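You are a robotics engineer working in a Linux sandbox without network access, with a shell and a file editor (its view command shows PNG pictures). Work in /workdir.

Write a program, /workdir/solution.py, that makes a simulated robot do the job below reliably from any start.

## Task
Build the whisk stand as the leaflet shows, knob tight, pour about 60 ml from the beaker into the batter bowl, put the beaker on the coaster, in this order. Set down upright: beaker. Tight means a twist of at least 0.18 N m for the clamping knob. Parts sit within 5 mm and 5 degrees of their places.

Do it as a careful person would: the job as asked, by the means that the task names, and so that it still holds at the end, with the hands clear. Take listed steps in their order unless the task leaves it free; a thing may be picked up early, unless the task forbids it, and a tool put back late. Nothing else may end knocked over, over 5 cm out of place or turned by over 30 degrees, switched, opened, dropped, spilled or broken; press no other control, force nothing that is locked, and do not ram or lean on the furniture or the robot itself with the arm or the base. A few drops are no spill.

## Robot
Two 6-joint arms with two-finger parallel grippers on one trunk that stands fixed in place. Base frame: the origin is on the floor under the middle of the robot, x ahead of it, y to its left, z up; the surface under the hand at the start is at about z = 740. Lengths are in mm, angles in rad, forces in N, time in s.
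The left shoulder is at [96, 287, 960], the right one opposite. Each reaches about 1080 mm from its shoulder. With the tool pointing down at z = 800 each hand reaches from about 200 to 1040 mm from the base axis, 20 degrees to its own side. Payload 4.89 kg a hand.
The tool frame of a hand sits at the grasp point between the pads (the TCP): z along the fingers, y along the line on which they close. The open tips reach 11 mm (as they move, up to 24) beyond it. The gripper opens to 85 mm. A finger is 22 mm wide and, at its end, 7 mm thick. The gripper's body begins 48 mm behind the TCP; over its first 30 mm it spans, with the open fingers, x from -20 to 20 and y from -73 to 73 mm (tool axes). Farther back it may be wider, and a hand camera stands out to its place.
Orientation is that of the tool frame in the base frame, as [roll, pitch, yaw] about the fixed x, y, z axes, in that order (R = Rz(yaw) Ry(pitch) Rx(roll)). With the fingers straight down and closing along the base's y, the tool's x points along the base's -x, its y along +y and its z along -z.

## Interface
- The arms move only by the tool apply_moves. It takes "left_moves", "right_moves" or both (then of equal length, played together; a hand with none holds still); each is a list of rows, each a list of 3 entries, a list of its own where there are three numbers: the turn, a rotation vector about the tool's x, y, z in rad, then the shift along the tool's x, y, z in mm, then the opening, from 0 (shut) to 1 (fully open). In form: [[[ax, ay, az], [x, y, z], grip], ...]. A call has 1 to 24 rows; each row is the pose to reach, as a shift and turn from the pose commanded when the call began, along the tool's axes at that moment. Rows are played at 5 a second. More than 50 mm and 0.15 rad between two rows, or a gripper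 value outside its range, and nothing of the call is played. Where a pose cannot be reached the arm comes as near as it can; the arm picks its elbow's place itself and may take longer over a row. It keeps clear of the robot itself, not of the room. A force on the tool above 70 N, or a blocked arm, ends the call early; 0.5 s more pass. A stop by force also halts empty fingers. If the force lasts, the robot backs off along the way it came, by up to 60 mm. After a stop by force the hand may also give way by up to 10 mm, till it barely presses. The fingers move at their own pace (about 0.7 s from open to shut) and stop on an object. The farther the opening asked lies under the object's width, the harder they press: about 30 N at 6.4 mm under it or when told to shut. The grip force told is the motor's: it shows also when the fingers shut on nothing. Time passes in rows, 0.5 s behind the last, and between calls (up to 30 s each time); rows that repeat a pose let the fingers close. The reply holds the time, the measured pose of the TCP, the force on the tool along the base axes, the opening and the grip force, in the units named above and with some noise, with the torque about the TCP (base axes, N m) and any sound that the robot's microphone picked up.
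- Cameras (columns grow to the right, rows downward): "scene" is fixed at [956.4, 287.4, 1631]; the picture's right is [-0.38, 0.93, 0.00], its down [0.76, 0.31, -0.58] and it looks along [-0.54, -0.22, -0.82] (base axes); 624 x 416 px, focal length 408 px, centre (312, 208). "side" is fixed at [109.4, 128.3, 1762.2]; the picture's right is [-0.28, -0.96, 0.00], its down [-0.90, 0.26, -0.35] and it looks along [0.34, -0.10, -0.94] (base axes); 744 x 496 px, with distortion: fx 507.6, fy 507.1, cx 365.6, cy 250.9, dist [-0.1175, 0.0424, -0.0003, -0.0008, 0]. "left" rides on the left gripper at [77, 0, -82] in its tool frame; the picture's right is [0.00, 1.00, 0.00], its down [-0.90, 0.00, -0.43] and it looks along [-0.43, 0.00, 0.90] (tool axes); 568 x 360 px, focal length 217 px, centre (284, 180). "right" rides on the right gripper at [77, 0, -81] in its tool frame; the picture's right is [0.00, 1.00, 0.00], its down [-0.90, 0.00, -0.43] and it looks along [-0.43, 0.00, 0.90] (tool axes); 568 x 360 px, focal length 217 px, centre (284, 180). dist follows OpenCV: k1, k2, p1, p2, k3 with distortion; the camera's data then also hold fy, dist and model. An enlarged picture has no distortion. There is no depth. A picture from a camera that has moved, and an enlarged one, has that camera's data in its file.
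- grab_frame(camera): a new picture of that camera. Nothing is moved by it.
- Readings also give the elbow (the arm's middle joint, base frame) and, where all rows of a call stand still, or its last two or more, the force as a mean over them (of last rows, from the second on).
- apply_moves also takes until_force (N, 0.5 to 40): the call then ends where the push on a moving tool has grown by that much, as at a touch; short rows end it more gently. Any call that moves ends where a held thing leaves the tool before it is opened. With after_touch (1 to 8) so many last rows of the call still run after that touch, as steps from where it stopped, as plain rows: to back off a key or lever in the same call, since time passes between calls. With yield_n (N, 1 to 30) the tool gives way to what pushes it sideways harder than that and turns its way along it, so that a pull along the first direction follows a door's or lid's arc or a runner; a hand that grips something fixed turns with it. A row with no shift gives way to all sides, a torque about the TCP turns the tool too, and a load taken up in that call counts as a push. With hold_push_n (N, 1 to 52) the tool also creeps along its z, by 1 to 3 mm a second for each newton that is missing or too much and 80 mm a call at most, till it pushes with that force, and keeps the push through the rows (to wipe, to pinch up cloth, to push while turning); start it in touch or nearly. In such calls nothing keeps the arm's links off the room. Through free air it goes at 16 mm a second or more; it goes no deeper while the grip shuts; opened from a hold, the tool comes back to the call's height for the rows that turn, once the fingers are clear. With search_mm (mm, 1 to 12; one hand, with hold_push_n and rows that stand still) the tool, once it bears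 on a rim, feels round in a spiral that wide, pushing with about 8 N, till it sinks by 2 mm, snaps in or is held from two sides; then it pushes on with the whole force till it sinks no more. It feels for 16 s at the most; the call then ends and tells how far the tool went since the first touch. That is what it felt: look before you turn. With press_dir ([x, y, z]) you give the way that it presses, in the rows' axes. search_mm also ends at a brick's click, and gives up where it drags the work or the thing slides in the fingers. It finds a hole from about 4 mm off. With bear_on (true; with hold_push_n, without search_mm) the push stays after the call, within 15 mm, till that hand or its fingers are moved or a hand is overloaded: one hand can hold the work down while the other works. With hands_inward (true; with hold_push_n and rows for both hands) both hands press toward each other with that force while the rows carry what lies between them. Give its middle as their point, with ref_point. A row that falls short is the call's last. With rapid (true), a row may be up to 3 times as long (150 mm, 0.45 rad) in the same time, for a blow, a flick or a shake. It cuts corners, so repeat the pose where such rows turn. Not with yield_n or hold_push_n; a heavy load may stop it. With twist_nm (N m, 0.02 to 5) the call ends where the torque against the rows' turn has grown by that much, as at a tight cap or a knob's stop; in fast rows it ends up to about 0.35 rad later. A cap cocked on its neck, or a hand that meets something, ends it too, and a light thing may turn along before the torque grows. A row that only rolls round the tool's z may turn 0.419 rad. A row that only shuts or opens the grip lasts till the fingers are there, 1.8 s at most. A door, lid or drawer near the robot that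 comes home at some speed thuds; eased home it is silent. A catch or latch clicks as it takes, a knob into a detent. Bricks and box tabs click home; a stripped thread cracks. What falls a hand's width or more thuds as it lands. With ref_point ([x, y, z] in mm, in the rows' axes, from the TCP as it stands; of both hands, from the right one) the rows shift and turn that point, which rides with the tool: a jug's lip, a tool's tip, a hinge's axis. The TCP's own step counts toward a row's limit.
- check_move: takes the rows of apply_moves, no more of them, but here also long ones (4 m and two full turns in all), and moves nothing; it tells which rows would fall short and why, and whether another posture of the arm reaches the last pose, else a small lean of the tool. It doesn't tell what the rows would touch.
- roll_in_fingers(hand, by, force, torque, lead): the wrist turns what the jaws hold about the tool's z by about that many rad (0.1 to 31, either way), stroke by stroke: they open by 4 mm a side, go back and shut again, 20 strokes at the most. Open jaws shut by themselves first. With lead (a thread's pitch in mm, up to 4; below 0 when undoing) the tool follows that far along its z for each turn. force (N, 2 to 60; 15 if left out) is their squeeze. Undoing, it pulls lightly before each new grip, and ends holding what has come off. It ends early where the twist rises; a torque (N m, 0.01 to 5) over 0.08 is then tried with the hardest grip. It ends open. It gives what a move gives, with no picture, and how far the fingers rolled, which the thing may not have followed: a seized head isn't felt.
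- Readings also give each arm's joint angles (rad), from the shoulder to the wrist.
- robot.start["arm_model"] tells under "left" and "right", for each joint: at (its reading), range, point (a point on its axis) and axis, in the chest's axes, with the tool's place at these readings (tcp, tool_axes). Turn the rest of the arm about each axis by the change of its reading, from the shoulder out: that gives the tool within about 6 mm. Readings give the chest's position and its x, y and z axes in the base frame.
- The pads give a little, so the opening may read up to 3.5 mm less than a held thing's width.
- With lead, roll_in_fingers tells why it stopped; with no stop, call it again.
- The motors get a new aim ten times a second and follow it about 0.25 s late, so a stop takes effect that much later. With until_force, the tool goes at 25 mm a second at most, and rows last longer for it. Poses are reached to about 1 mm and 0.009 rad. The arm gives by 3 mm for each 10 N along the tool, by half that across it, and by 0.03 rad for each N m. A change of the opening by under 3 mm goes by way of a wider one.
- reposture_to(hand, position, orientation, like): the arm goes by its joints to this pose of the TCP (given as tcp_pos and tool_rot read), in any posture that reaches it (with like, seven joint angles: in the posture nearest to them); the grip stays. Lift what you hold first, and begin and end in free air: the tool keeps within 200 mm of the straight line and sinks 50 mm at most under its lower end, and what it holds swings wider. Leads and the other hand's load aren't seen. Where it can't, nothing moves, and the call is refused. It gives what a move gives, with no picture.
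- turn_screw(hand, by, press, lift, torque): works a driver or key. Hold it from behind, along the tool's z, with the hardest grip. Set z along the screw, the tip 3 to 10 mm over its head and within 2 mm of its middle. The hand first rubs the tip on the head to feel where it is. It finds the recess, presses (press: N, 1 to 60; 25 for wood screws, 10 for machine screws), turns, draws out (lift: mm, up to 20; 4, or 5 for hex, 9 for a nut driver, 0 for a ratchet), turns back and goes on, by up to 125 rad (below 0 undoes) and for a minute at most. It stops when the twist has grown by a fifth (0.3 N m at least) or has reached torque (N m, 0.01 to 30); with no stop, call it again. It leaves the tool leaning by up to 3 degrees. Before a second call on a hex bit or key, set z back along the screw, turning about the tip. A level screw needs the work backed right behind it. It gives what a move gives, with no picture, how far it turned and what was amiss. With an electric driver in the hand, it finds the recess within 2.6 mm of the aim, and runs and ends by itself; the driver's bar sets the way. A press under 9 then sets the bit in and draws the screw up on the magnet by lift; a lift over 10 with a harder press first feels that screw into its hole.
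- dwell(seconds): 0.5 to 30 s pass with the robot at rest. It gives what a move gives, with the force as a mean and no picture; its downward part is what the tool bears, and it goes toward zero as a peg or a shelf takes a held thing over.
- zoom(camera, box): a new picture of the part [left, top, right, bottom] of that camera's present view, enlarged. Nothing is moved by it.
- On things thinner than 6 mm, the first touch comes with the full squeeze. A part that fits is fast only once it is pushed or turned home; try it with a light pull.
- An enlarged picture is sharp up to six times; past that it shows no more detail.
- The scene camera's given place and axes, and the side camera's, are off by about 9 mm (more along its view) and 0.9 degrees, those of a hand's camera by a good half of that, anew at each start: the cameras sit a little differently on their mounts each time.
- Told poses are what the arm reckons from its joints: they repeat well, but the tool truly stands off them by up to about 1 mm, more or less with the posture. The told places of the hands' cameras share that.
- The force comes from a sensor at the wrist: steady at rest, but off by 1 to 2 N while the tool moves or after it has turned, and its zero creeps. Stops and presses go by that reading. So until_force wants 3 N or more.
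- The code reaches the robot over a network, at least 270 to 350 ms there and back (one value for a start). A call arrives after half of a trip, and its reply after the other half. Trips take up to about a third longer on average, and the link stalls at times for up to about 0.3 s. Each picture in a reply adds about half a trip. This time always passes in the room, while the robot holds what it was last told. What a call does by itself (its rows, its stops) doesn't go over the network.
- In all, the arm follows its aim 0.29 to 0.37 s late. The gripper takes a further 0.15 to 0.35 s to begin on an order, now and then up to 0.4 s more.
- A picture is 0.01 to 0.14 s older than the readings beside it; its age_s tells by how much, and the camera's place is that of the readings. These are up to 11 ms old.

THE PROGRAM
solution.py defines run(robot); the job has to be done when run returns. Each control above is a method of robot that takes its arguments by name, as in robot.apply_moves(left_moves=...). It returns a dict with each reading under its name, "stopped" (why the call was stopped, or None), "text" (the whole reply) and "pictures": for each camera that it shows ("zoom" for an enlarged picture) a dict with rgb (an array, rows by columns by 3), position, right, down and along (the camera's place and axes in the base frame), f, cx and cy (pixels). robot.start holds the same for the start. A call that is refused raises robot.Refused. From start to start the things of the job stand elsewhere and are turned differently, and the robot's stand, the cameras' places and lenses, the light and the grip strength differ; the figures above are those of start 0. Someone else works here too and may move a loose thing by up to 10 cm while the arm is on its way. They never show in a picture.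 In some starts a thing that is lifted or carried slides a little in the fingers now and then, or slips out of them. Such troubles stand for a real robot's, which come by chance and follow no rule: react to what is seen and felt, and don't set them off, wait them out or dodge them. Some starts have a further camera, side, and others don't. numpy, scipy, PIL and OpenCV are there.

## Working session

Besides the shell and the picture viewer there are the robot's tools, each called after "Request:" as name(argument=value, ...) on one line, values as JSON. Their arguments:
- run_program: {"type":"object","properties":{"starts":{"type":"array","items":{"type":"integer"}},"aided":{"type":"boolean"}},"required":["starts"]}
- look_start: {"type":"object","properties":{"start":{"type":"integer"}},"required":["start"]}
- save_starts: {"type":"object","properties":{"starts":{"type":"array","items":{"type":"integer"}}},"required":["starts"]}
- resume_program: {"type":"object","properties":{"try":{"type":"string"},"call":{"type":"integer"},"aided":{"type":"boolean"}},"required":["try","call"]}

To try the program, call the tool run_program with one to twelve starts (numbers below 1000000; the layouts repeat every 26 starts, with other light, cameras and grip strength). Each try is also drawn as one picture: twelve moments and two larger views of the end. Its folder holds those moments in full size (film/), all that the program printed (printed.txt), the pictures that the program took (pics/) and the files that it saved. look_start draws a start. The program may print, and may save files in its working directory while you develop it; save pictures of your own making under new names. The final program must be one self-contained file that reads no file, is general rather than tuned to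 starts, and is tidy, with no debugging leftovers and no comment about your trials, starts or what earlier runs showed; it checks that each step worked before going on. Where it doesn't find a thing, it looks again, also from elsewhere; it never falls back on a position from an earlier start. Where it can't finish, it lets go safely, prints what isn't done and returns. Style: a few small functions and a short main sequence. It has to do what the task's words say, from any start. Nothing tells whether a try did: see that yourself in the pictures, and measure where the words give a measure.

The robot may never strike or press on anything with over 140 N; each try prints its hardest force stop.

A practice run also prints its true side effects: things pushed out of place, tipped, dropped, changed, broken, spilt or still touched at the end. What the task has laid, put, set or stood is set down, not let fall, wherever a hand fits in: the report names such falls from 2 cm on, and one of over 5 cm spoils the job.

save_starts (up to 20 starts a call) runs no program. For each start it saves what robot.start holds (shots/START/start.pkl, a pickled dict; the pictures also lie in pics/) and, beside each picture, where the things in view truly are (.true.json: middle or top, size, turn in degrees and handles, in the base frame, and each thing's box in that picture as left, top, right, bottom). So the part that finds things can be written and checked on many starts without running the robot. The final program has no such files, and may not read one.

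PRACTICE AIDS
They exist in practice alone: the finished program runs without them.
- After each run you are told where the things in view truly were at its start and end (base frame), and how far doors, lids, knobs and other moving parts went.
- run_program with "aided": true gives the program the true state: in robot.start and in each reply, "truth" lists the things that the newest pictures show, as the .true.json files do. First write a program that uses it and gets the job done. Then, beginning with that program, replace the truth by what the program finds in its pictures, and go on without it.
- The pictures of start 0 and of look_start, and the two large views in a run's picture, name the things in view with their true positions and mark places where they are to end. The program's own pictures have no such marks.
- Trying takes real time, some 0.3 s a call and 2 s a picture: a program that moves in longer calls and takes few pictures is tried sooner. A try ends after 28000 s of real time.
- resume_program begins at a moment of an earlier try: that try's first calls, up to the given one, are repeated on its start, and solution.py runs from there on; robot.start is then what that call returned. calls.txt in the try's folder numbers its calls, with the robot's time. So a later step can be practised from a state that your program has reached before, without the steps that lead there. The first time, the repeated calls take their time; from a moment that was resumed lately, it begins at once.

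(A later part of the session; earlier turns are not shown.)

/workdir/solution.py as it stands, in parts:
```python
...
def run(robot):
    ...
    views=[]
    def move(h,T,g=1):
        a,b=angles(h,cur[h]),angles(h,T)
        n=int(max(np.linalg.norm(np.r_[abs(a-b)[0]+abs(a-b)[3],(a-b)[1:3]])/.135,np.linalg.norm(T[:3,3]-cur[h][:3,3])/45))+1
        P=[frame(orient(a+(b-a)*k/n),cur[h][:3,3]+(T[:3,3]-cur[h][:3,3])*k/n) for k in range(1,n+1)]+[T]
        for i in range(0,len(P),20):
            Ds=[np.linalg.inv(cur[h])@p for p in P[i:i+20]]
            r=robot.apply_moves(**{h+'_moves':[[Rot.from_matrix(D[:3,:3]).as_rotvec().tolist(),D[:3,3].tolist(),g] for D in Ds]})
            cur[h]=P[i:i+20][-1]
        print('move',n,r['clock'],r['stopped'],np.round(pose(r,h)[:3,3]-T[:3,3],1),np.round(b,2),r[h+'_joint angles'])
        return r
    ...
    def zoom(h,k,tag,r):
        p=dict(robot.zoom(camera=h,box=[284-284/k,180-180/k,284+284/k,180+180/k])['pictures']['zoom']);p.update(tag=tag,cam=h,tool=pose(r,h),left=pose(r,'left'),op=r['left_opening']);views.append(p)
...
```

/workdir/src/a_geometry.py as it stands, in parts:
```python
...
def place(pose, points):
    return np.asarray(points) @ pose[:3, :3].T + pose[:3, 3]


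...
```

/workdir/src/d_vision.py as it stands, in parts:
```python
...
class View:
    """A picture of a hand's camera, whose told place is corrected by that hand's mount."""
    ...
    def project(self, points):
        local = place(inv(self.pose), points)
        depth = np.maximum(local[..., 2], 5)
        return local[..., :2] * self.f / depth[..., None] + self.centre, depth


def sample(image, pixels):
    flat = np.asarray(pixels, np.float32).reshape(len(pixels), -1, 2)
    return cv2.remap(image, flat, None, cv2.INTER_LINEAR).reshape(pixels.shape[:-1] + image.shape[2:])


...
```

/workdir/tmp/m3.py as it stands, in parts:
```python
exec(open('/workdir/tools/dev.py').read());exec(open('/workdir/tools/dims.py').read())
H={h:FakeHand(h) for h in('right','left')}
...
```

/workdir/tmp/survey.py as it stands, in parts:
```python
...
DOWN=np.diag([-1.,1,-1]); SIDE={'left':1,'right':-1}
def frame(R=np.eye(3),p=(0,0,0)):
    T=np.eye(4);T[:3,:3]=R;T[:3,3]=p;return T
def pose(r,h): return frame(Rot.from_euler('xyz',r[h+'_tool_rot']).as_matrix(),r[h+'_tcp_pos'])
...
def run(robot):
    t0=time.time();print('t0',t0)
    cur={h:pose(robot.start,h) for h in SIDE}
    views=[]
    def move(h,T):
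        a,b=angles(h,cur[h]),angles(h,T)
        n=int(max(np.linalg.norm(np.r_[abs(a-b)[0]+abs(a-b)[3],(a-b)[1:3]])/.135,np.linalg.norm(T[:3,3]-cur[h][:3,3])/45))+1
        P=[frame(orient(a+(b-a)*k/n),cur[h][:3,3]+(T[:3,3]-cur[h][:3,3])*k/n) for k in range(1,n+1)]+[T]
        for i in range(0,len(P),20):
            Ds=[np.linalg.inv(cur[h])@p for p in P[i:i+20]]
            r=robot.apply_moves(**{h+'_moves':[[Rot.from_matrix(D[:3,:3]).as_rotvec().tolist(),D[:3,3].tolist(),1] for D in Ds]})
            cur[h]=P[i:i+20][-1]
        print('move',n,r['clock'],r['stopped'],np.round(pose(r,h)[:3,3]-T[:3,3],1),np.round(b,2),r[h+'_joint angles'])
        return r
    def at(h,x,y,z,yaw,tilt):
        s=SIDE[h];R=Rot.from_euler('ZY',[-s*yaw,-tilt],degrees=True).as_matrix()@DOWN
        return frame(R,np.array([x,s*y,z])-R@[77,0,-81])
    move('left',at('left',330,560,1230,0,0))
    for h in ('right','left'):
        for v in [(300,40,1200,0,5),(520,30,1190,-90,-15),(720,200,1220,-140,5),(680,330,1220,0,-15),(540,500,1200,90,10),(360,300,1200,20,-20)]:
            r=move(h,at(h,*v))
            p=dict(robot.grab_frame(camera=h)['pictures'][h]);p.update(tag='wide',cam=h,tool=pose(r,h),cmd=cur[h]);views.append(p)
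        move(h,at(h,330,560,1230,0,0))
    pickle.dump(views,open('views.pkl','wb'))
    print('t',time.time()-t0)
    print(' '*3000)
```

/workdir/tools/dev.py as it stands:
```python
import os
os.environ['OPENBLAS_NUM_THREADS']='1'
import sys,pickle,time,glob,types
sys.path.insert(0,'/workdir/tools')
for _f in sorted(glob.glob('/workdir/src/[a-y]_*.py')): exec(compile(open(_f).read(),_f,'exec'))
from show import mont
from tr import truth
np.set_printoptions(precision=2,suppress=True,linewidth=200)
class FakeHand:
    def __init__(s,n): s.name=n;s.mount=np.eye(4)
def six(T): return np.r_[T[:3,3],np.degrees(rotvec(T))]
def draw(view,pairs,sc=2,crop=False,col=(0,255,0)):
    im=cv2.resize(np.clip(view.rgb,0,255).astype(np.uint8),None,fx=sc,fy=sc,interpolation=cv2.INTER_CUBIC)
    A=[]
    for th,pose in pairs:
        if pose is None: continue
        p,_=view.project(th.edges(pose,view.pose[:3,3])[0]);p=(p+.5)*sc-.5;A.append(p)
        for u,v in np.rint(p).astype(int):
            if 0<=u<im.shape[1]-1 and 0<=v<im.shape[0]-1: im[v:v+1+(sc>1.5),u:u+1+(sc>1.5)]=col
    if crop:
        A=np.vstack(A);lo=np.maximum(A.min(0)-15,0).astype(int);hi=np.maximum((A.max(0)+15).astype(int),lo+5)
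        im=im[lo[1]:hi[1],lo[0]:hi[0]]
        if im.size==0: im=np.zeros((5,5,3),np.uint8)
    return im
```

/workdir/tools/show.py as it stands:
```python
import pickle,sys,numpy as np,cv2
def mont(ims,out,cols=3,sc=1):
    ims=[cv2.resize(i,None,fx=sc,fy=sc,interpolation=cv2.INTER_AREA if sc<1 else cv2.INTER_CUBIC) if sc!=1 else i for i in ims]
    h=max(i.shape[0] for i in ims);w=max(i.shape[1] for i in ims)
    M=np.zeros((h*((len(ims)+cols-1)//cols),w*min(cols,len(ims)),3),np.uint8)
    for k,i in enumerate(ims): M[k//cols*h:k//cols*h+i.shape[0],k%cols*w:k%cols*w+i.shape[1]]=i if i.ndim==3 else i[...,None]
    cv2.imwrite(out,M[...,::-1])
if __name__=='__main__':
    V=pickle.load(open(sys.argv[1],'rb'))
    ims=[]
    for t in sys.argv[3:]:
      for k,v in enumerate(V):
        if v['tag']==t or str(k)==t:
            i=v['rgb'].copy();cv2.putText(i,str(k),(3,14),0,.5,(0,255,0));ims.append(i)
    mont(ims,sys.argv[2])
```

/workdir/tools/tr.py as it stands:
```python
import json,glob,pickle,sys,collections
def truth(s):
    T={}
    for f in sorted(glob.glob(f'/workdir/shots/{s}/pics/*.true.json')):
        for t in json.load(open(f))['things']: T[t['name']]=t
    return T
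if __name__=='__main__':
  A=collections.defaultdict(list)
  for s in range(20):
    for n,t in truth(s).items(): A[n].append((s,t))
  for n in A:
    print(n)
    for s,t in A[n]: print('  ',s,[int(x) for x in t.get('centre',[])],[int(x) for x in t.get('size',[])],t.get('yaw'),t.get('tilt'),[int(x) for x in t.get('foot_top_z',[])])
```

View /workdir/tmp/a.png

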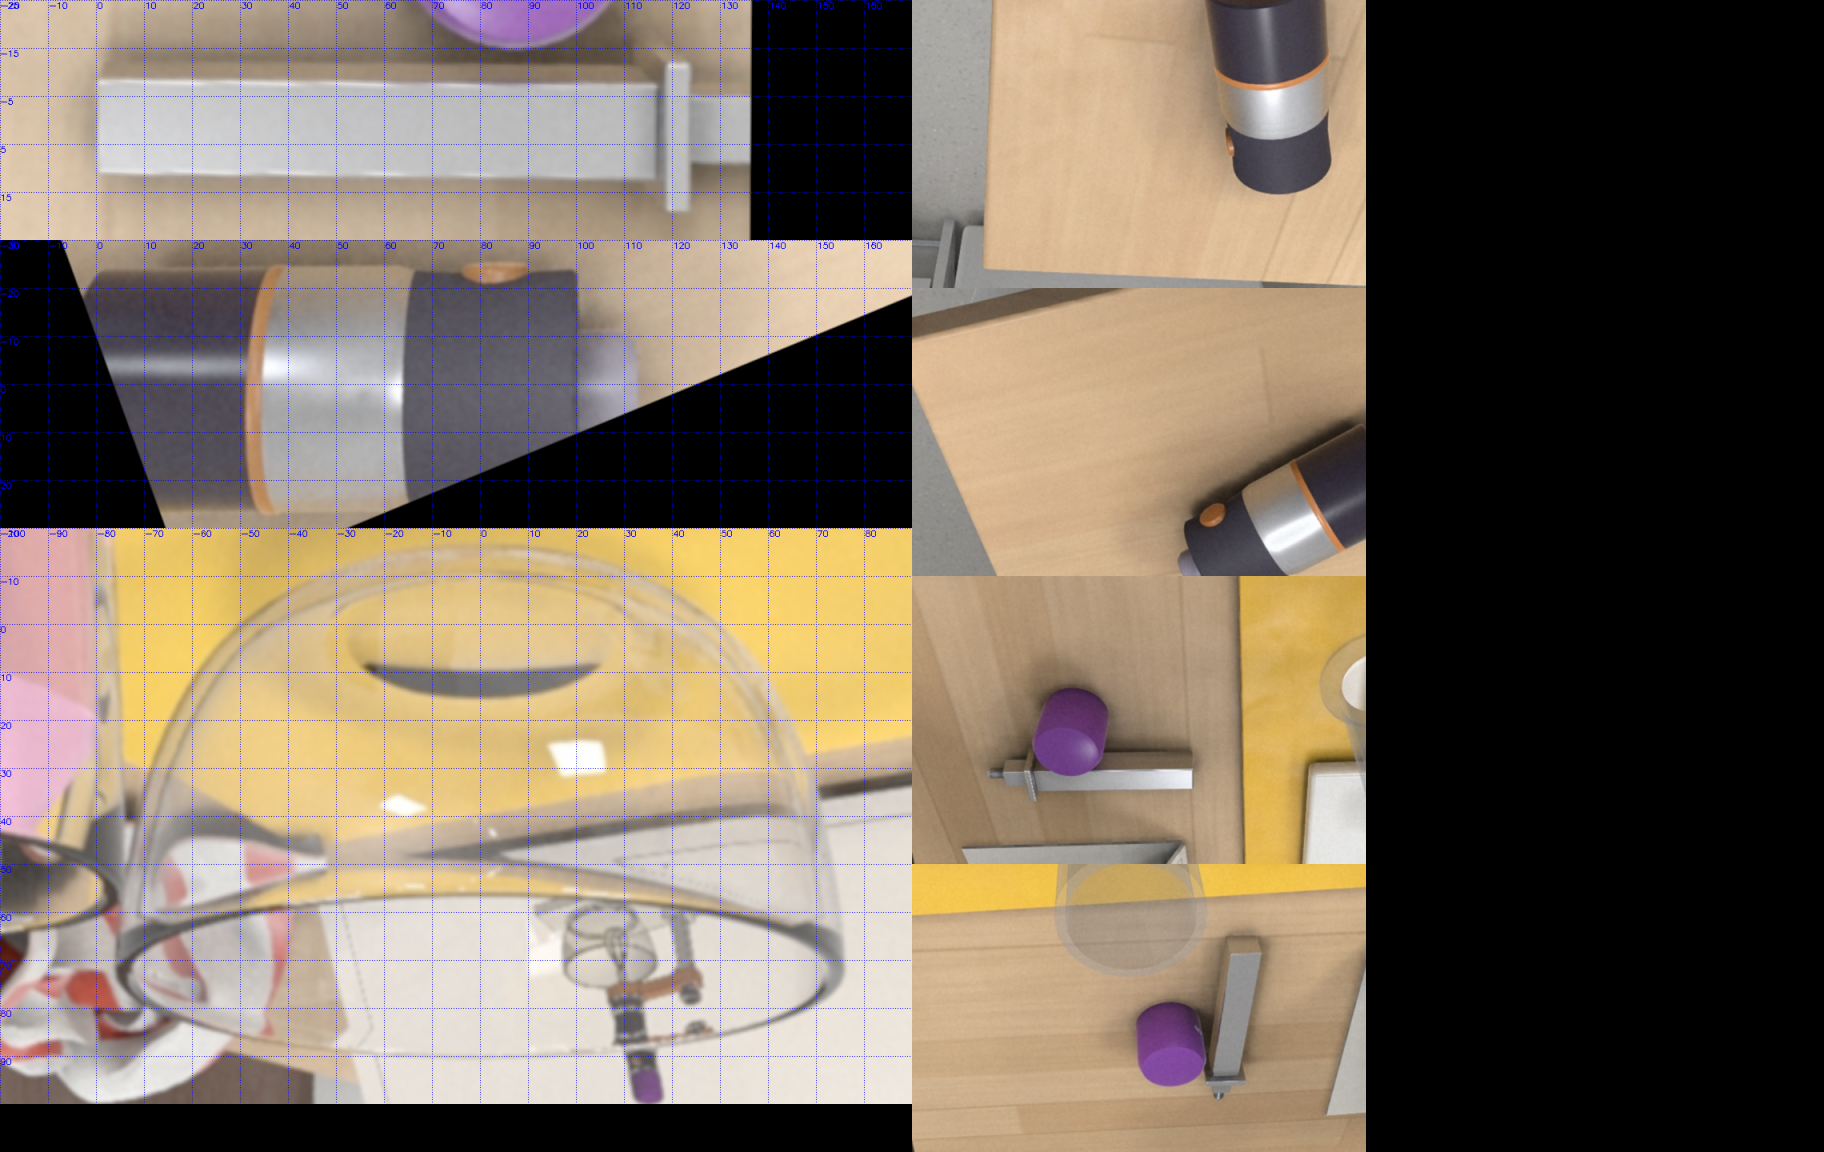

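```bash
cd /workdir; python3 - <<'EOF'
s=open('tmp/survey.py').read()
s=s.replace("def move(h,T):","def move(h,T,g=1):").replace("D[:3,3].tolist(),1]","D[:3,3].tolist(),g]")
s=s.replace("    pickle.dump(views","""    p=robot.start['pictures'].get('side')
    if p and abs(p['position'][0]-625)<2:
      move('left',at('left',330,300,1230,0,0))
      for roll in (0,90):
        T=frame(Rot.from_euler('y',-90,degrees=True).as_matrix()@DOWN@Rot.from_euler('z',roll,degrees=True).as_matrix(),[700,-110,1150])
        d=np.array([630,-110,1150])-p['position'];u=p['cx']+p['f']*(d@p['right'])/(d@p['along']);v=p['cy']+p['f']*(d@p['down'])/(d@p['along'])
        for g,k in ((1,70),(.5,70),(.1,70),(.1,200)):
            move('left',T,g);r=move('left',T,g)
            q=dict(robot.zoom(camera='side',box=[u-1.5*k,v-k,u+1.5*k,v+k])['pictures']['zoom']);q.update(tag='grip',cam='side',left=pose(r,'left'));views.append(q)
    pickle.dump(views""")
open('solution.py','w').write(s)
EOF
```

```text
(no output)
```

Request:
run_program(starts=[12,0,1,4,6,7,10,11,16,17,18,19])

```text
start 12: the program ran to its end; ended at 106 s after 55 calls; force stops 0; side effects: none; picture: runs/007_start12/film.png
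truly, at the start (base frame, mm): whisk stand foot middle [611.0, 18.0, 774.0], turned -90.0 degrees; steel column middle [380.0, -51.0, 815.0], turned 21.0 degrees; batter bowl middle [612.0, 227.0, 786.0], turned 5.0 degrees; holder arm middle [476.0, -20.0, 758.0], turned 95.0 degrees; geared whisk middle [1023.0, -171.0, 763.0], turned 84.0 degrees; clamping knob middle [461.0, -223.0, 797.0], turned -90.0 degrees; blender motor middle [659.0, -393.0, 796.0], turned 54.0 degrees; battery pack middle [566.0, -245.0, 770.0], turned 7.0 degrees; beaker middle [528.0, 354.0, 791.0], turned 20.0 degrees; coaster middle [471.0, 195.0, 753.0], turned -90.0 degrees; whisk holder middle [646.0, -165.0, 813.0], turned -90.0 degrees; column rest middle [461.0, -190.0, 766.0], turned -90.0 degrees; tea towel middle [735.0, 497.0, 761.0], its own corners [[853.0, 516.0, 741.0], [726.0, 570.0, 741.0], [668.0, 430.0, 741.0], [695.0, 386.0, 740.0]], 22% lying open; yellow backdrop board middle [571.0, 20.0, 744.0], turned -90.0 degrees
truly, at the end (base frame, mm): whisk stand foot middle [611.0, 18.0, 774.0], turned -90.0 degrees; steel column middle [380.0, -51.0, 815.0], turned 21.0 degrees; batter bowl middle [612.0, 227.0, 786.0], turned 5.0 degrees; holder arm middle [476.0, -20.0, 758.0], turned 95.0 degrees; geared whisk middle [1023.0, -171.0, 763.0], turned 84.0 degrees; clamping knob middle [461.0, -223.0, 797.0], turned -90.0 degrees; blender motor middle [659.0, -393.0, 796.0], turned 54.0 degrees; battery pack middle [566.0, -245.0, 770.0], turned 7.0 degrees; beaker middle [527.0, 354.0, 791.0], turned 20.0 degrees; coaster middle [471.0, 195.0, 753.0], turned -90.0 degrees; whisk holder middle [646.0, -165.0, 813.0], turned -90.0 degrees; yellow backdrop board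 middle [571.0, 20.0, 744.0], turned -90.0 degrees

start 0: the program ran to its end; ended at 68 s after 30 calls; force stops 0; side effects: none; picture: runs/007_start0/film.png
truly, at the start (base frame, mm): whisk stand foot middle [558.0, 61.0, 774.0], turned -89.0 degrees; steel column middle [406.0, -58.0, 823.0], turned 108.0 degrees; batter bowl middle [590.0, 293.0, 787.0], turned -114.0 degrees; holder arm middle [418.0, 92.0, 758.0], turned -92.0 degrees; geared whisk middle [734.0, -56.0, 763.0], turned 178.0 degrees; clamping knob middle [412.0, -182.0, 797.0], turned -89.0 degrees; blender motor middle [418.0, -277.0, 804.0], turned -54.0 degrees; battery pack middle [534.0, -321.0, 767.0], turned -155.0 degrees; beaker middle [386.0, 346.0, 791.0], turned 73.0 degrees; coaster middle [415.0, 237.0, 753.0], turned -89.0 degrees; whisk holder middle [595.0, -121.0, 813.0], turned -89.0 degrees; column rest middle [411.0, -149.0, 766.0], turned -89.0 degrees; tea towel middle [685.0, 547.0, 761.0], its own corners [[803.0, 566.0, 741.0], [676.0, 620.0, 741.0], [618.0, 479.0, 741.0], [644.0, 436.0, 741.0]], 22% lying open; yellow backdrop board middle [518.0, 63.0, 744.0], turned -89.0 degrees
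truly, at the end (base frame, mm): whisk stand foot middle [558.0, 61.0, 774.0], turned -89.0 degrees; steel column middle [406.0, -58.0, 823.0], turned 108.0 degrees; batter bowl middle [590.0, 293.0, 787.0], turned -114.0 degrees; holder arm middle [418.0, 92.0, 758.0], turned -92.0 degrees; geared whisk middle [734.0, -56.0, 763.0], turned 178.0 degrees; clamping knob middle [412.0, -182.0, 797.0], turned -89.0 degrees; blender motor middle [418.0, -277.0, 804.0], turned -54.0 degrees; battery pack middle [534.0, -321.0, 767.0], turned -155.0 degrees; beaker middle [386.0, 346.0, 791.0], turned 73.0 degrees; coaster middle [415.0, 237.0, 753.0], turned -89.0 degrees

start 1: the program ran to its end; ended at 69 s after 30 calls; force stops 0; side effects: none; picture: runs/007_start1/film.png
truly, at the start (base frame, mm): whisk stand foot middle [533.0, -29.0, 774.0], turned -86.0 degrees; steel column middle [391.0, -118.0, 823.0], turned -115.0 degrees; batter bowl middle [548.0, 210.0, 786.0], turned -128.0 degrees; holder arm middle [305.0, -81.0, 757.0], turned 106.0 degrees; geared whisk middle [613.0, -222.0, 768.0], turned 24.0 degrees; clamping knob middle [375.0, -242.0, 797.0], turned -122.0 degrees; blender motor middle [563.0, -379.0, 804.0], turned -55.0 degrees; battery pack middle [385.0, -372.0, 770.0], turned 28.0 degrees; beaker middle [318.0, 271.0, 791.0], turned -137.0 degrees; coaster middle [323.0, 134.0, 752.0], turned 46.0 degrees; whisk holder middle [546.0, -215.0, 813.0], turned -90.0 degrees; whisk stand leaflet middle [785.0, 151.0, 873.0], turned -93.0 degrees; column rest middle [361.0, -240.0, 766.0], turned -90.0 degrees
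truly, at the end (base frame, mm): whisk stand foot middle [533.0, -29.0, 774.0], turned -86.0 degrees; steel column middle [391.0, -118.0, 823.0], turned -115.0 degrees; batter bowl middle [548.0, 210.0, 786.0], turned -128.0 degrees; holder arm middle [305.0, -81.0, 757.0], turned 106.0 degrees; geared whisk middle [613.0, -222.0, 768.0], turned 24.0 degrees; clamping knob middle [375.0, -242.0, 797.0], turned -122.0 degrees; blender motor middle [563.0, -379.0, 804.0], turned -55.0 degrees; battery pack middle [385.0, -372.0, 770.0], turned 28.0 degrees; beaker middle [318.0, 271.0, 791.0], turned -137.0 degrees; coaster middle [323.0, 134.0, 752.0], turned 46.0 degrees

start 4: the program ran to its end; ended at 69 s after 30 calls; force stops 0; side effects: none; picture: runs/007_start4/film.png
truly, at the start (base frame, mm): whisk stand foot middle [623.0, 115.0, 774.0], turned 171.0 degrees; steel column middle [530.0, -129.0, 823.0], turned 73.0 degrees; batter bowl middle [626.0, 368.0, 786.0], turned -5.0 degrees; holder arm middle [436.0, 125.0, 758.0], turned 94.0 degrees; geared whisk middle [753.0, -76.0, 766.0], turned -104.0 degrees; clamping knob middle [467.0, -138.0, 796.0], turned -90.0 degrees; blender motor middle [369.0, -57.0, 796.0], turned 180.0 degrees; battery pack middle [625.0, -280.0, 766.0], turned 155.0 degrees; beaker middle [448.0, 456.0, 791.0], turned 2.0 degrees; coaster middle [440.0, 353.0, 752.0], turned 166.0 degrees; whisk holder middle [652.0, -79.0, 813.0], turned -90.0 degrees; column rest middle [467.0, -105.0, 766.0], turned -90.0 degrees; yellow backdrop board middle [576.0, 105.0, 744.0], turned -90.0 degrees
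truly, at the end (base frame, mm): whisk stand foot middle [623.0, 115.0, 774.0], turned 171.0 degrees; steel column middle [530.0, -129.0, 823.0], turned 73.0 degrees; batter bowl middle [626.0, 368.0, 786.0], turned -5.0 degrees; holder arm middle [436.0, 125.0, 758.0], turned 94.0 degrees; geared whisk middle [753.0, -76.0, 766.0], turned -104.0 degrees; clamping knob middle [467.0, -138.0, 796.0], turned -90.0 degrees; blender motor middle [369.0, -57.0, 796.0], turned 180.0 degrees; battery pack middle [625.0, -280.0, 766.0], turned 155.0 degrees; beaker middle [448.0, 456.0, 791.0], turned 2.0 degrees; coaster middle [440.0, 353.0, 752.0], turned 166.0 degrees

start 6: the program ran to its end; ended at 69 s after 30 calls; force stops 0; side effects: none; picture: runs/007_start6/film.png
truly, at the start (base frame, mm): whisk stand foot middle [510.0, -54.0, 774.0], turned -91.0 degrees; steel column middle [523.0, -518.0, 753.0], turned 77.0 degrees; batter bowl middle [537.0, 202.0, 786.0], turned -91.0 degrees; holder arm middle [353.0, -45.0, 758.0], turned -59.0 degrees; geared whisk middle [492.0, -231.0, 832.0], turned -106.0 degrees; clamping knob middle [365.0, -277.0, 796.0], turned 119.0 degrees; blender motor middle [383.0, -492.0, 765.0], turned -176.0 degrees; battery pack middle [272.0, -331.0, 761.0], turned -111.0 degrees; beaker middle [361.0, 227.0, 791.0], turned 76.0 degrees; coaster middle [337.0, 120.0, 752.0], turned -153.0 degrees; whisk holder middle [540.0, -238.0, 813.0], turned -91.0 degrees; column rest middle [355.0, -258.0, 766.0], turned -91.0 degrees
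truly, at the end (base frame, mm): whisk stand foot middle [510.0, -54.0, 774.0], turned -91.0 degrees; steel column middle [523.0, -518.0, 753.0], turned 77.0 degrees; batter bowl middle [537.0, 202.0, 786.0], turned -91.0 degrees; holder arm middle [353.0, -45.0, 758.0], turned -59.0 degrees; geared whisk middle [492.0, -231.0, 832.0], turned -106.0 degrees; clamping knob middle [365.0, -277.0, 796.0], turned 119.0 degrees; blender motor middle [383.0, -492.0, 765.0], turned -176.0 degrees; battery pack middle [272.0, -331.0, 761.0], turned -111.0 degrees; beaker middle [361.0, 227.0, 791.0], turned 76.0 degrees; coaster middle [337.0, 120.0, 752.0], turned -153.0 degrees

start 7: the program ran to its end; ended at 69 s after 30 calls; force stops 0; side effects: none; picture: runs/007_start7/film.png
truly, at the start (base frame, mm): whisk stand foot middle [567.0, 17.0, 774.0], turned -91.0 degrees; steel column middle [657.0, -261.0, 823.0], turned 176.0 degrees; batter bowl middle [607.0, 262.0, 786.0], turned -76.0 degrees; holder arm middle [424.0, 53.0, 758.0], turned -70.0 degrees; geared whisk middle [519.0, -467.0, 763.0], turned 19.0 degrees; clamping knob middle [415.0, -222.0, 797.0], turned -91.0 degrees; blender motor middle [624.0, -425.0, 764.0], turned -6.0 degrees; battery pack middle [694.0, -178.0, 768.0], turned -180.0 degrees; beaker middle [429.0, 342.0, 791.0], turned -62.0 degrees; coaster middle [428.0, 196.0, 752.0], turned -91.0 degrees; whisk holder middle [600.0, -166.0, 813.0], turned -91.0 degrees; column rest middle [415.0, -189.0, 766.0], turned -91.0 degrees
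truly, at the end (base frame, mm): whisk stand foot middle [567.0, 17.0, 774.0], turned -91.0 degrees; steel column middle [657.0, -261.0, 823.0], turned 176.0 degrees; batter bowl middle [607.0, 262.0, 786.0], turned -76.0 degrees; holder arm middle [424.0, 53.0, 758.0], turned -70.0 degrees; geared whisk middle [519.0, -467.0, 763.0], turned 19.0 degrees; clamping knob middle [415.0, -222.0, 797.0], turned -91.0 degrees; blender motor middle [624.0, -425.0, 764.0], turned -6.0 degrees; battery pack middle [694.0, -178.0, 768.0], turned -180.0 degrees; beaker middle [429.0, 342.0, 791.0], turned -62.0 degrees; coaster middle [428.0, 196.0, 752.0], turned -91.0 degrees

start 10: the program ran to its end; ended at 70 s after 30 calls; force stops 0; side effects: none; picture: runs/007_start10/film.png
truly, at the start (base frame, mm): whisk stand foot middle [494.0, 26.0, 774.0], turned 88.0 degrees; steel column middle [450.0, -134.0, 823.0], turned 162.0 degrees; batter bowl middle [539.0, 251.0, 786.0], turned -91.0 degrees; holder arm middle [370.0, 8.0, 758.0], turned -91.0 degrees; geared whisk middle [841.0, -427.0, 763.0], turned -142.0 degrees; clamping knob middle [376.0, -234.0, 796.0], turned -83.0 degrees; blender motor middle [497.0, -329.0, 804.0], turned 134.0 degrees; battery pack middle [284.0, -136.0, 761.0], turned 45.0 degrees; beaker middle [287.0, 61.0, 783.0], turned 95.0 degrees; coaster middle [308.0, 160.0, 751.0], turned 148.0 degrees; whisk holder middle [547.0, -189.0, 813.0], turned -91.0 degrees; column rest middle [362.0, -212.0, 766.0], turned -91.0 degrees; yellow backdrop board middle [475.0, -3.0, 744.0], turned -91.0 degrees; whisk stand leaflet middle [775.0, 190.0, 873.0], turned -87.0 degrees
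truly, at the end (base frame, mm): whisk stand foot middle [494.0, 26.0, 774.0], turned 88.0 degrees; steel column middle [450.0, -134.0, 823.0], turned 162.0 degrees; batter bowl middle [539.0, 251.0, 786.0], turned -91.0 degrees; holder arm middle [370.0, 8.0, 758.0], turned -91.0 degrees; geared whisk middle [841.0, -427.0, 763.0], turned -142.0 degrees; clamping knob middle [376.0, -234.0, 796.0], turned -83.0 degrees; blender motor middle [497.0, -329.0, 804.0], turned 134.0 degrees; battery pack middle [284.0, -136.0, 761.0], turned 45.0 degrees; beaker middle [287.0, 61.0, 783.0], turned 95.0 degrees; coaster middle [308.0, 160.0, 751.0], turned 148.0 degrees

start 11: the program ran to its end; ended at 69 s after 30 calls; force stops 0; side effects: none; picture: runs/007_start11/film.png
truly, at the start (base frame, mm): whisk stand foot middle [461.0, 17.0, 775.0], turned -90.0 degrees; steel column middle [411.0, -161.0, 823.0], turned -70.0 degrees; batter bowl middle [471.0, 237.0, 787.0], turned 101.0 degrees; holder arm middle [274.0, 56.0, 759.0], turned 116.0 degrees; geared whisk middle [651.0, -153.0, 763.0], turned 72.0 degrees; clamping knob middle [299.0, -220.0, 797.0], turned -23.0 degrees; blender motor middle [232.0, -149.0, 796.0], turned 163.0 degrees; battery pack middle [378.0, -318.0, 770.0], turned 57.0 degrees; beaker middle [337.0, 357.0, 792.0], turned 15.0 degrees; coaster middle [271.0, 208.0, 753.0], turned 4.0 degrees; whisk holder middle [496.0, -165.0, 813.0], turned -90.0 degrees; yellow backdrop board middle [421.0, 20.0, 745.0], turned -90.0 degrees; column rest middle [311.0, -190.0, 766.0], turned -90.0 degrees; whisk stand leaflet middle [711.0, 189.0, 873.0], turned -91.0 degrees; tea towel middle [585.0, 497.0,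 761.0], its own corners [[703.0, 516.0, 741.0], [576.0, 570.0, 741.0], [518.0, 429.0, 741.0], [545.0, 386.0, 740.0]], 22% lying open
truly, at the end (base frame, mm): whisk stand foot middle [461.0, 17.0, 775.0], turned -90.0 degrees; steel column middle [411.0, -161.0, 823.0], turned -70.0 degrees; batter bowl middle [471.0, 237.0, 787.0], turned 101.0 degrees; holder arm middle [274.0, 56.0, 759.0], turned 116.0 degrees; geared whisk middle [651.0, -153.0, 763.0], turned 72.0 degrees; clamping knob middle [299.0, -220.0, 797.0], turned -23.0 degrees; blender motor middle [232.0, -149.0, 796.0], turned 163.0 degrees; battery pack middle [378.0, -318.0, 770.0], turned 57.0 degrees; beaker middle [337.0, 357.0, 792.0], turned 15.0 degrees; coaster middle [271.0, 208.0, 753.0], turned 4.0 degrees; tea towel middle [585.0, 497.0, 761.0], its own corners [[703.0, 516.0, 741.0], [576.0, 570.0, 741.0], [518.0, 429.0, 741.0], [545.0, 386.0, 740.0]], 22% lying open

start 16: the program ran to its end; ended at 66 s after 30 calls; force stops 0; side effects: none; picture: runs/007_start16/film.png
truly, at the start (base frame, mm): whisk stand foot middle [561.0, 117.0, 774.0], turned -90.0 degrees; steel column middle [520.0, -281.0, 815.0], turned 76.0 degrees; batter bowl middle [581.0, 375.0, 786.0], turned -90.0 degrees; holder arm middle [408.0, 149.0, 758.0], turned 90.0 degrees; geared whisk middle [513.0, -233.0, 823.0], turned 47.0 degrees; clamping knob middle [411.0, -123.0, 797.0], turned -90.0 degrees; blender motor middle [753.0, -29.0, 765.0], turned -79.0 degrees; battery pack middle [506.0, -91.0, 770.0], turned -9.0 degrees; beaker middle [412.0, 457.0, 791.0], turned 46.0 degrees; coaster middle [389.0, 320.0, 752.0], turned 100.0 degrees; whisk holder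 middle [596.0, -65.0, 813.0], turned -90.0 degrees; column rest middle [411.0, -90.0, 766.0], turned -90.0 degrees; yellow backdrop board middle [521.0, 120.0, 744.0], turned -90.0 degrees; tea towel middle [685.0, 597.0, 761.0], its own corners [[803.0, 616.0, 741.0], [676.0, 670.0, 741.0], [618.0, 530.0, 741.0], [645.0, 486.0, 740.0]], 22% lying open
truly, at the end (base frame, mm): whisk stand foot middle [561.0, 117.0, 774.0], turned -90.0 degrees; steel column middle [520.0, -281.0, 815.0], turned 76.0 degrees; batter bowl middle [581.0, 375.0, 786.0], turned -90.0 degrees; holder arm middle [408.0, 149.0, 758.0], turned 90.0 degrees; geared whisk middle [513.0, -233.0, 823.0], turned 47.0 degrees; clamping knob middle [411.0, -123.0, 797.0], turned -90.0 degrees; blender motor middle [753.0, -29.0, 765.0], turned -79.0 degrees; battery pack middle [506.0, -91.0, 770.0], turned -9.0 degrees; beaker middle [412.0, 457.0, 791.0], turned 46.0 degrees; coaster middle [389.0, 320.0, 752.0], turned 100.0 degrees

start 17: the program ran to its end; ended at 70 s after 30 calls; force stops 0; side effects: none; picture: runs/007_start17/film.png
truly, at the start (base frame, mm): whisk stand foot middle [625.0, -38.0, 774.0], turned -89.0 degrees; steel column middle [376.0, -185.0, 815.0], turned -11.0 degrees; batter bowl middle [605.0, 205.0, 786.0], turned -167.0 degrees; holder arm middle [461.0, -33.0, 758.0], turned 86.0 degrees; geared whisk middle [587.0, -173.0, 780.0], turned 18.0 degrees; clamping knob middle [466.0, -255.0, 797.0], turned 177.0 degrees; blender motor middle [704.0, -360.0, 804.0], turned -75.0 degrees; battery pack middle [771.0, -156.0, 766.0], turned 88.0 degrees; beaker middle [441.0, 273.0, 791.0], turned 10.0 degrees; coaster middle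 [418.0, 138.0, 752.0], turned -136.0 degrees; whisk holder middle [664.0, -220.0, 813.0], turned -89.0 degrees; column rest middle [479.0, -248.0, 766.0], turned -89.0 degrees; yellow backdrop board middle [585.0, -36.0, 744.0], turned -89.0 degrees
truly, at the end (base frame, mm): whisk stand foot middle [625.0, -38.0, 774.0], turned -89.0 degrees; steel column middle [376.0, -185.0, 815.0], turned -11.0 degrees; batter bowl middle [605.0, 205.0, 786.0], turned -167.0 degrees; holder arm middle [461.0, -33.0, 758.0], turned 86.0 degrees; geared whisk middle [587.0, -173.0, 780.0], turned 18.0 degrees; clamping knob middle [466.0, -255.0, 797.0], turned 177.0 degrees; blender motor middle [704.0, -360.0, 804.0], turned -75.0 degrees; battery pack middle [771.0, -156.0, 766.0], turned 88.0 degrees; beaker middle [441.0, 273.0, 791.0], turned 10.0 degrees; coaster middle [418.0, 138.0, 752.0], turned -136.0 degrees

start 18: the program ran to its end; ended at 68 s after 30 calls; force stops 0; side effects: none; picture: runs/007_start18/film.png
truly, at the start (base frame, mm): whisk stand foot middle [611.0, -33.0, 774.0], turned -90.0 degrees; steel column middle [528.0, -429.0, 815.0], turned -99.0 degrees; batter bowl middle [631.0, 225.0, 786.0], turned -90.0 degrees; holder arm middle [466.0, -20.0, 758.0], turned -90.0 degrees; geared whisk middle [705.0, -295.0, 770.0], turned 173.0 degrees; clamping knob middle [457.0, -282.0, 797.0], turned -28.0 degrees; blender motor middle [559.0, -266.0, 804.0], turned -113.0 degrees; battery pack middle [681.0, -405.0, 770.0], turned 138.0 degrees; beaker middle [424.0, 319.0, 791.0], turned 142.0 degrees; coaster middle [453.0, 188.0, 753.0], turned -163.0 degrees; whisk holder middle [646.0, -215.0, 813.0],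 turned -90.0 degrees; column rest middle [461.0, -240.0, 766.0], turned -90.0 degrees; yellow backdrop board middle [571.0, -30.0, 744.0], turned -90.0 degrees
truly, at the end (base frame, mm): whisk stand foot middle [611.0, -33.0, 774.0], turned -90.0 degrees; steel column middle [528.0, -429.0, 815.0], turned -99.0 degrees; batter bowl middle [631.0, 225.0, 786.0], turned -90.0 degrees; holder arm middle [466.0, -20.0, 758.0], turned -90.0 degrees; geared whisk middle [705.0, -295.0, 770.0], turned 173.0 degrees; clamping knob middle [457.0, -282.0, 797.0], turned -28.0 degrees; blender motor middle [559.0, -266.0, 804.0], turned -113.0 degrees; battery pack middle [681.0, -405.0, 770.0], turned 138.0 degrees; beaker middle [424.0, 319.0, 791.0], turned 142.0 degrees; coaster middle [453.0, 188.0, 753.0], turned -163.0 degrees

start 19: the program ran to its end; ended at 69 s after 30 calls; force stops 0; side effects: none; picture: runs/007_start19/film.png
truly, at the start (base frame, mm): whisk stand foot middle [518.0, -96.0, 774.0], turned -93.0 degrees; steel column middle [725.0, -244.0, 753.0], turned -85.0 degrees; batter bowl middle [549.0, 161.0, 786.0], turned -93.0 degrees; holder arm middle [367.0, -113.0, 758.0], turned -68.0 degrees; geared whisk middle [610.0, -366.0, 766.0], turned -127.0 degrees; clamping knob middle [374.0, -336.0, 796.0], turned 8.0 degrees; blender motor middle [424.0, -537.0, 764.0], turned 176.0 degrees; battery pack middle [594.0, -422.0, 769.0], turned 37.0 degrees; beaker middle [404.0, 244.0, 791.0], turned -94.0 degrees; coaster middle [367.0, 125.0, 752.0], turned -118.0 degrees; whisk holder middle [544.0, -279.0, 813.0], turned -93.0 degrees; column rest middle [358.0, -296.0, 766.0], turned -93.0 degrees; whisk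 stand leaflet middle [779.0, 88.0, 873.0], turned -87.0 degrees; tea towel middle [635.0, 397.0, 762.0], its own corners [[753.0, 417.0, 741.0], [626.0, 471.0, 741.0], [568.0, 330.0, 741.0], [594.0, 286.0, 741.0]], 22% lying open; yellow backdrop board middle [478.0, -91.0, 744.0], turned -93.0 degrees
truly, at the end (base frame, mm): whisk stand foot middle [518.0, -96.0, 774.0], turned -93.0 degrees; steel column middle [725.0, -244.0, 753.0], turned -85.0 degrees; batter bowl middle [549.0, 161.0, 786.0], turned -93.0 degrees; holder arm middle [367.0, -113.0, 758.0], turned -68.0 degrees; geared whisk middle [610.0, -366.0, 766.0], turned -127.0 degrees; clamping knob middle [374.0, -336.0, 796.0], turned 8.0 degrees; blender motor middle [424.0, -537.0, 764.0], turned 176.0 degrees; battery pack middle [594.0, -422.0, 769.0], turned 37.0 degrees; beaker middle [404.0, 244.0, 791.0], turned -94.0 degrees; coaster middle [367.0, 125.0, 752.0], turned -118.0 degrees
```

```bash
cd /workdir; grep -h '^t' runs/007*/printed.txt | paste - - | cut -c1-40; cat > tmp/m4.py <<'EOF'
exec(open('/workdir/tools/dev.py').read())
P=[p for p in pickle.load(open('runs/007_start12/views.pkl','rb')) if p['tag']=='grip']
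def rect(v,frame,x0,x1,y0,y1,s=5,g=10):
    X,Y=np.meshgrid(np.arange(x0,x1,1/s),np.arange(y0,y1,1/s))
    p,_=v.project(place(frame,np.dstack([X,Y,0*X])));im=(255*(sample(v.rgb,p)/255)**.6).astype(np.uint8)
    for x in range(x0,x1,g):
        im[::3,(x-x0)*s]=(0,0,255);cv2.putText(im,str(x),((x-x0)*s+1,10),0,.35,(0,0,255))
    for y in range(y0,y1,g):
        im[(y-y0)*s,::3]=(0,0,255);cv2.putText(im,str(y),(0,(y-y0)*s+10),0,.35,(0,0,255))
    return im
ims=[]
for k,p in enumerate(P):
    v=View(p,FakeHand('s'))
    M=np.eye(4);M[:3,:3]=np.array([[0,0,1],[0,1,0],[-1,0,0]]).T if k<4 else np.array([[0,0,1],[1,0,0],[0,1,0]]).T
    if k in(0,1,2,5): ims.append(rect(v,p['left']@M,-140,60,-80 if k<4 else -60,80 if k<4 else 100,3,20))
    if k in(3,7): ims.append(rect(v,p['left']@M,-440,160,-200,280,1,40))
mont(ims,'tmp/a.png',3)
EOF
python3 tmp/m4.py
```

```text
t0 1797993813.1370564	t 85.8029196262359
t0 1797993811.712729	t 92.23885655403137
t0 1797993675.250121	t 96.02418279647827
t0 1797993737.3186333	t 92.75918841362
t0 1797993857.4545965	t 138.633665800094
t0 1797993691.9313657	t 81.9908037185669
t0 1797993740.2476366	t 86.7973179817199
t0 1797993808.3052282	t 84.7176208496093
t0 1797993677.1120584	t 82.8330345153808
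t0 1797993679.728031	t 84.83134055137634
t0 1797993743.836531	t 91.70610666275024
t0 1797993738.58868	t 85.49971985816956
```

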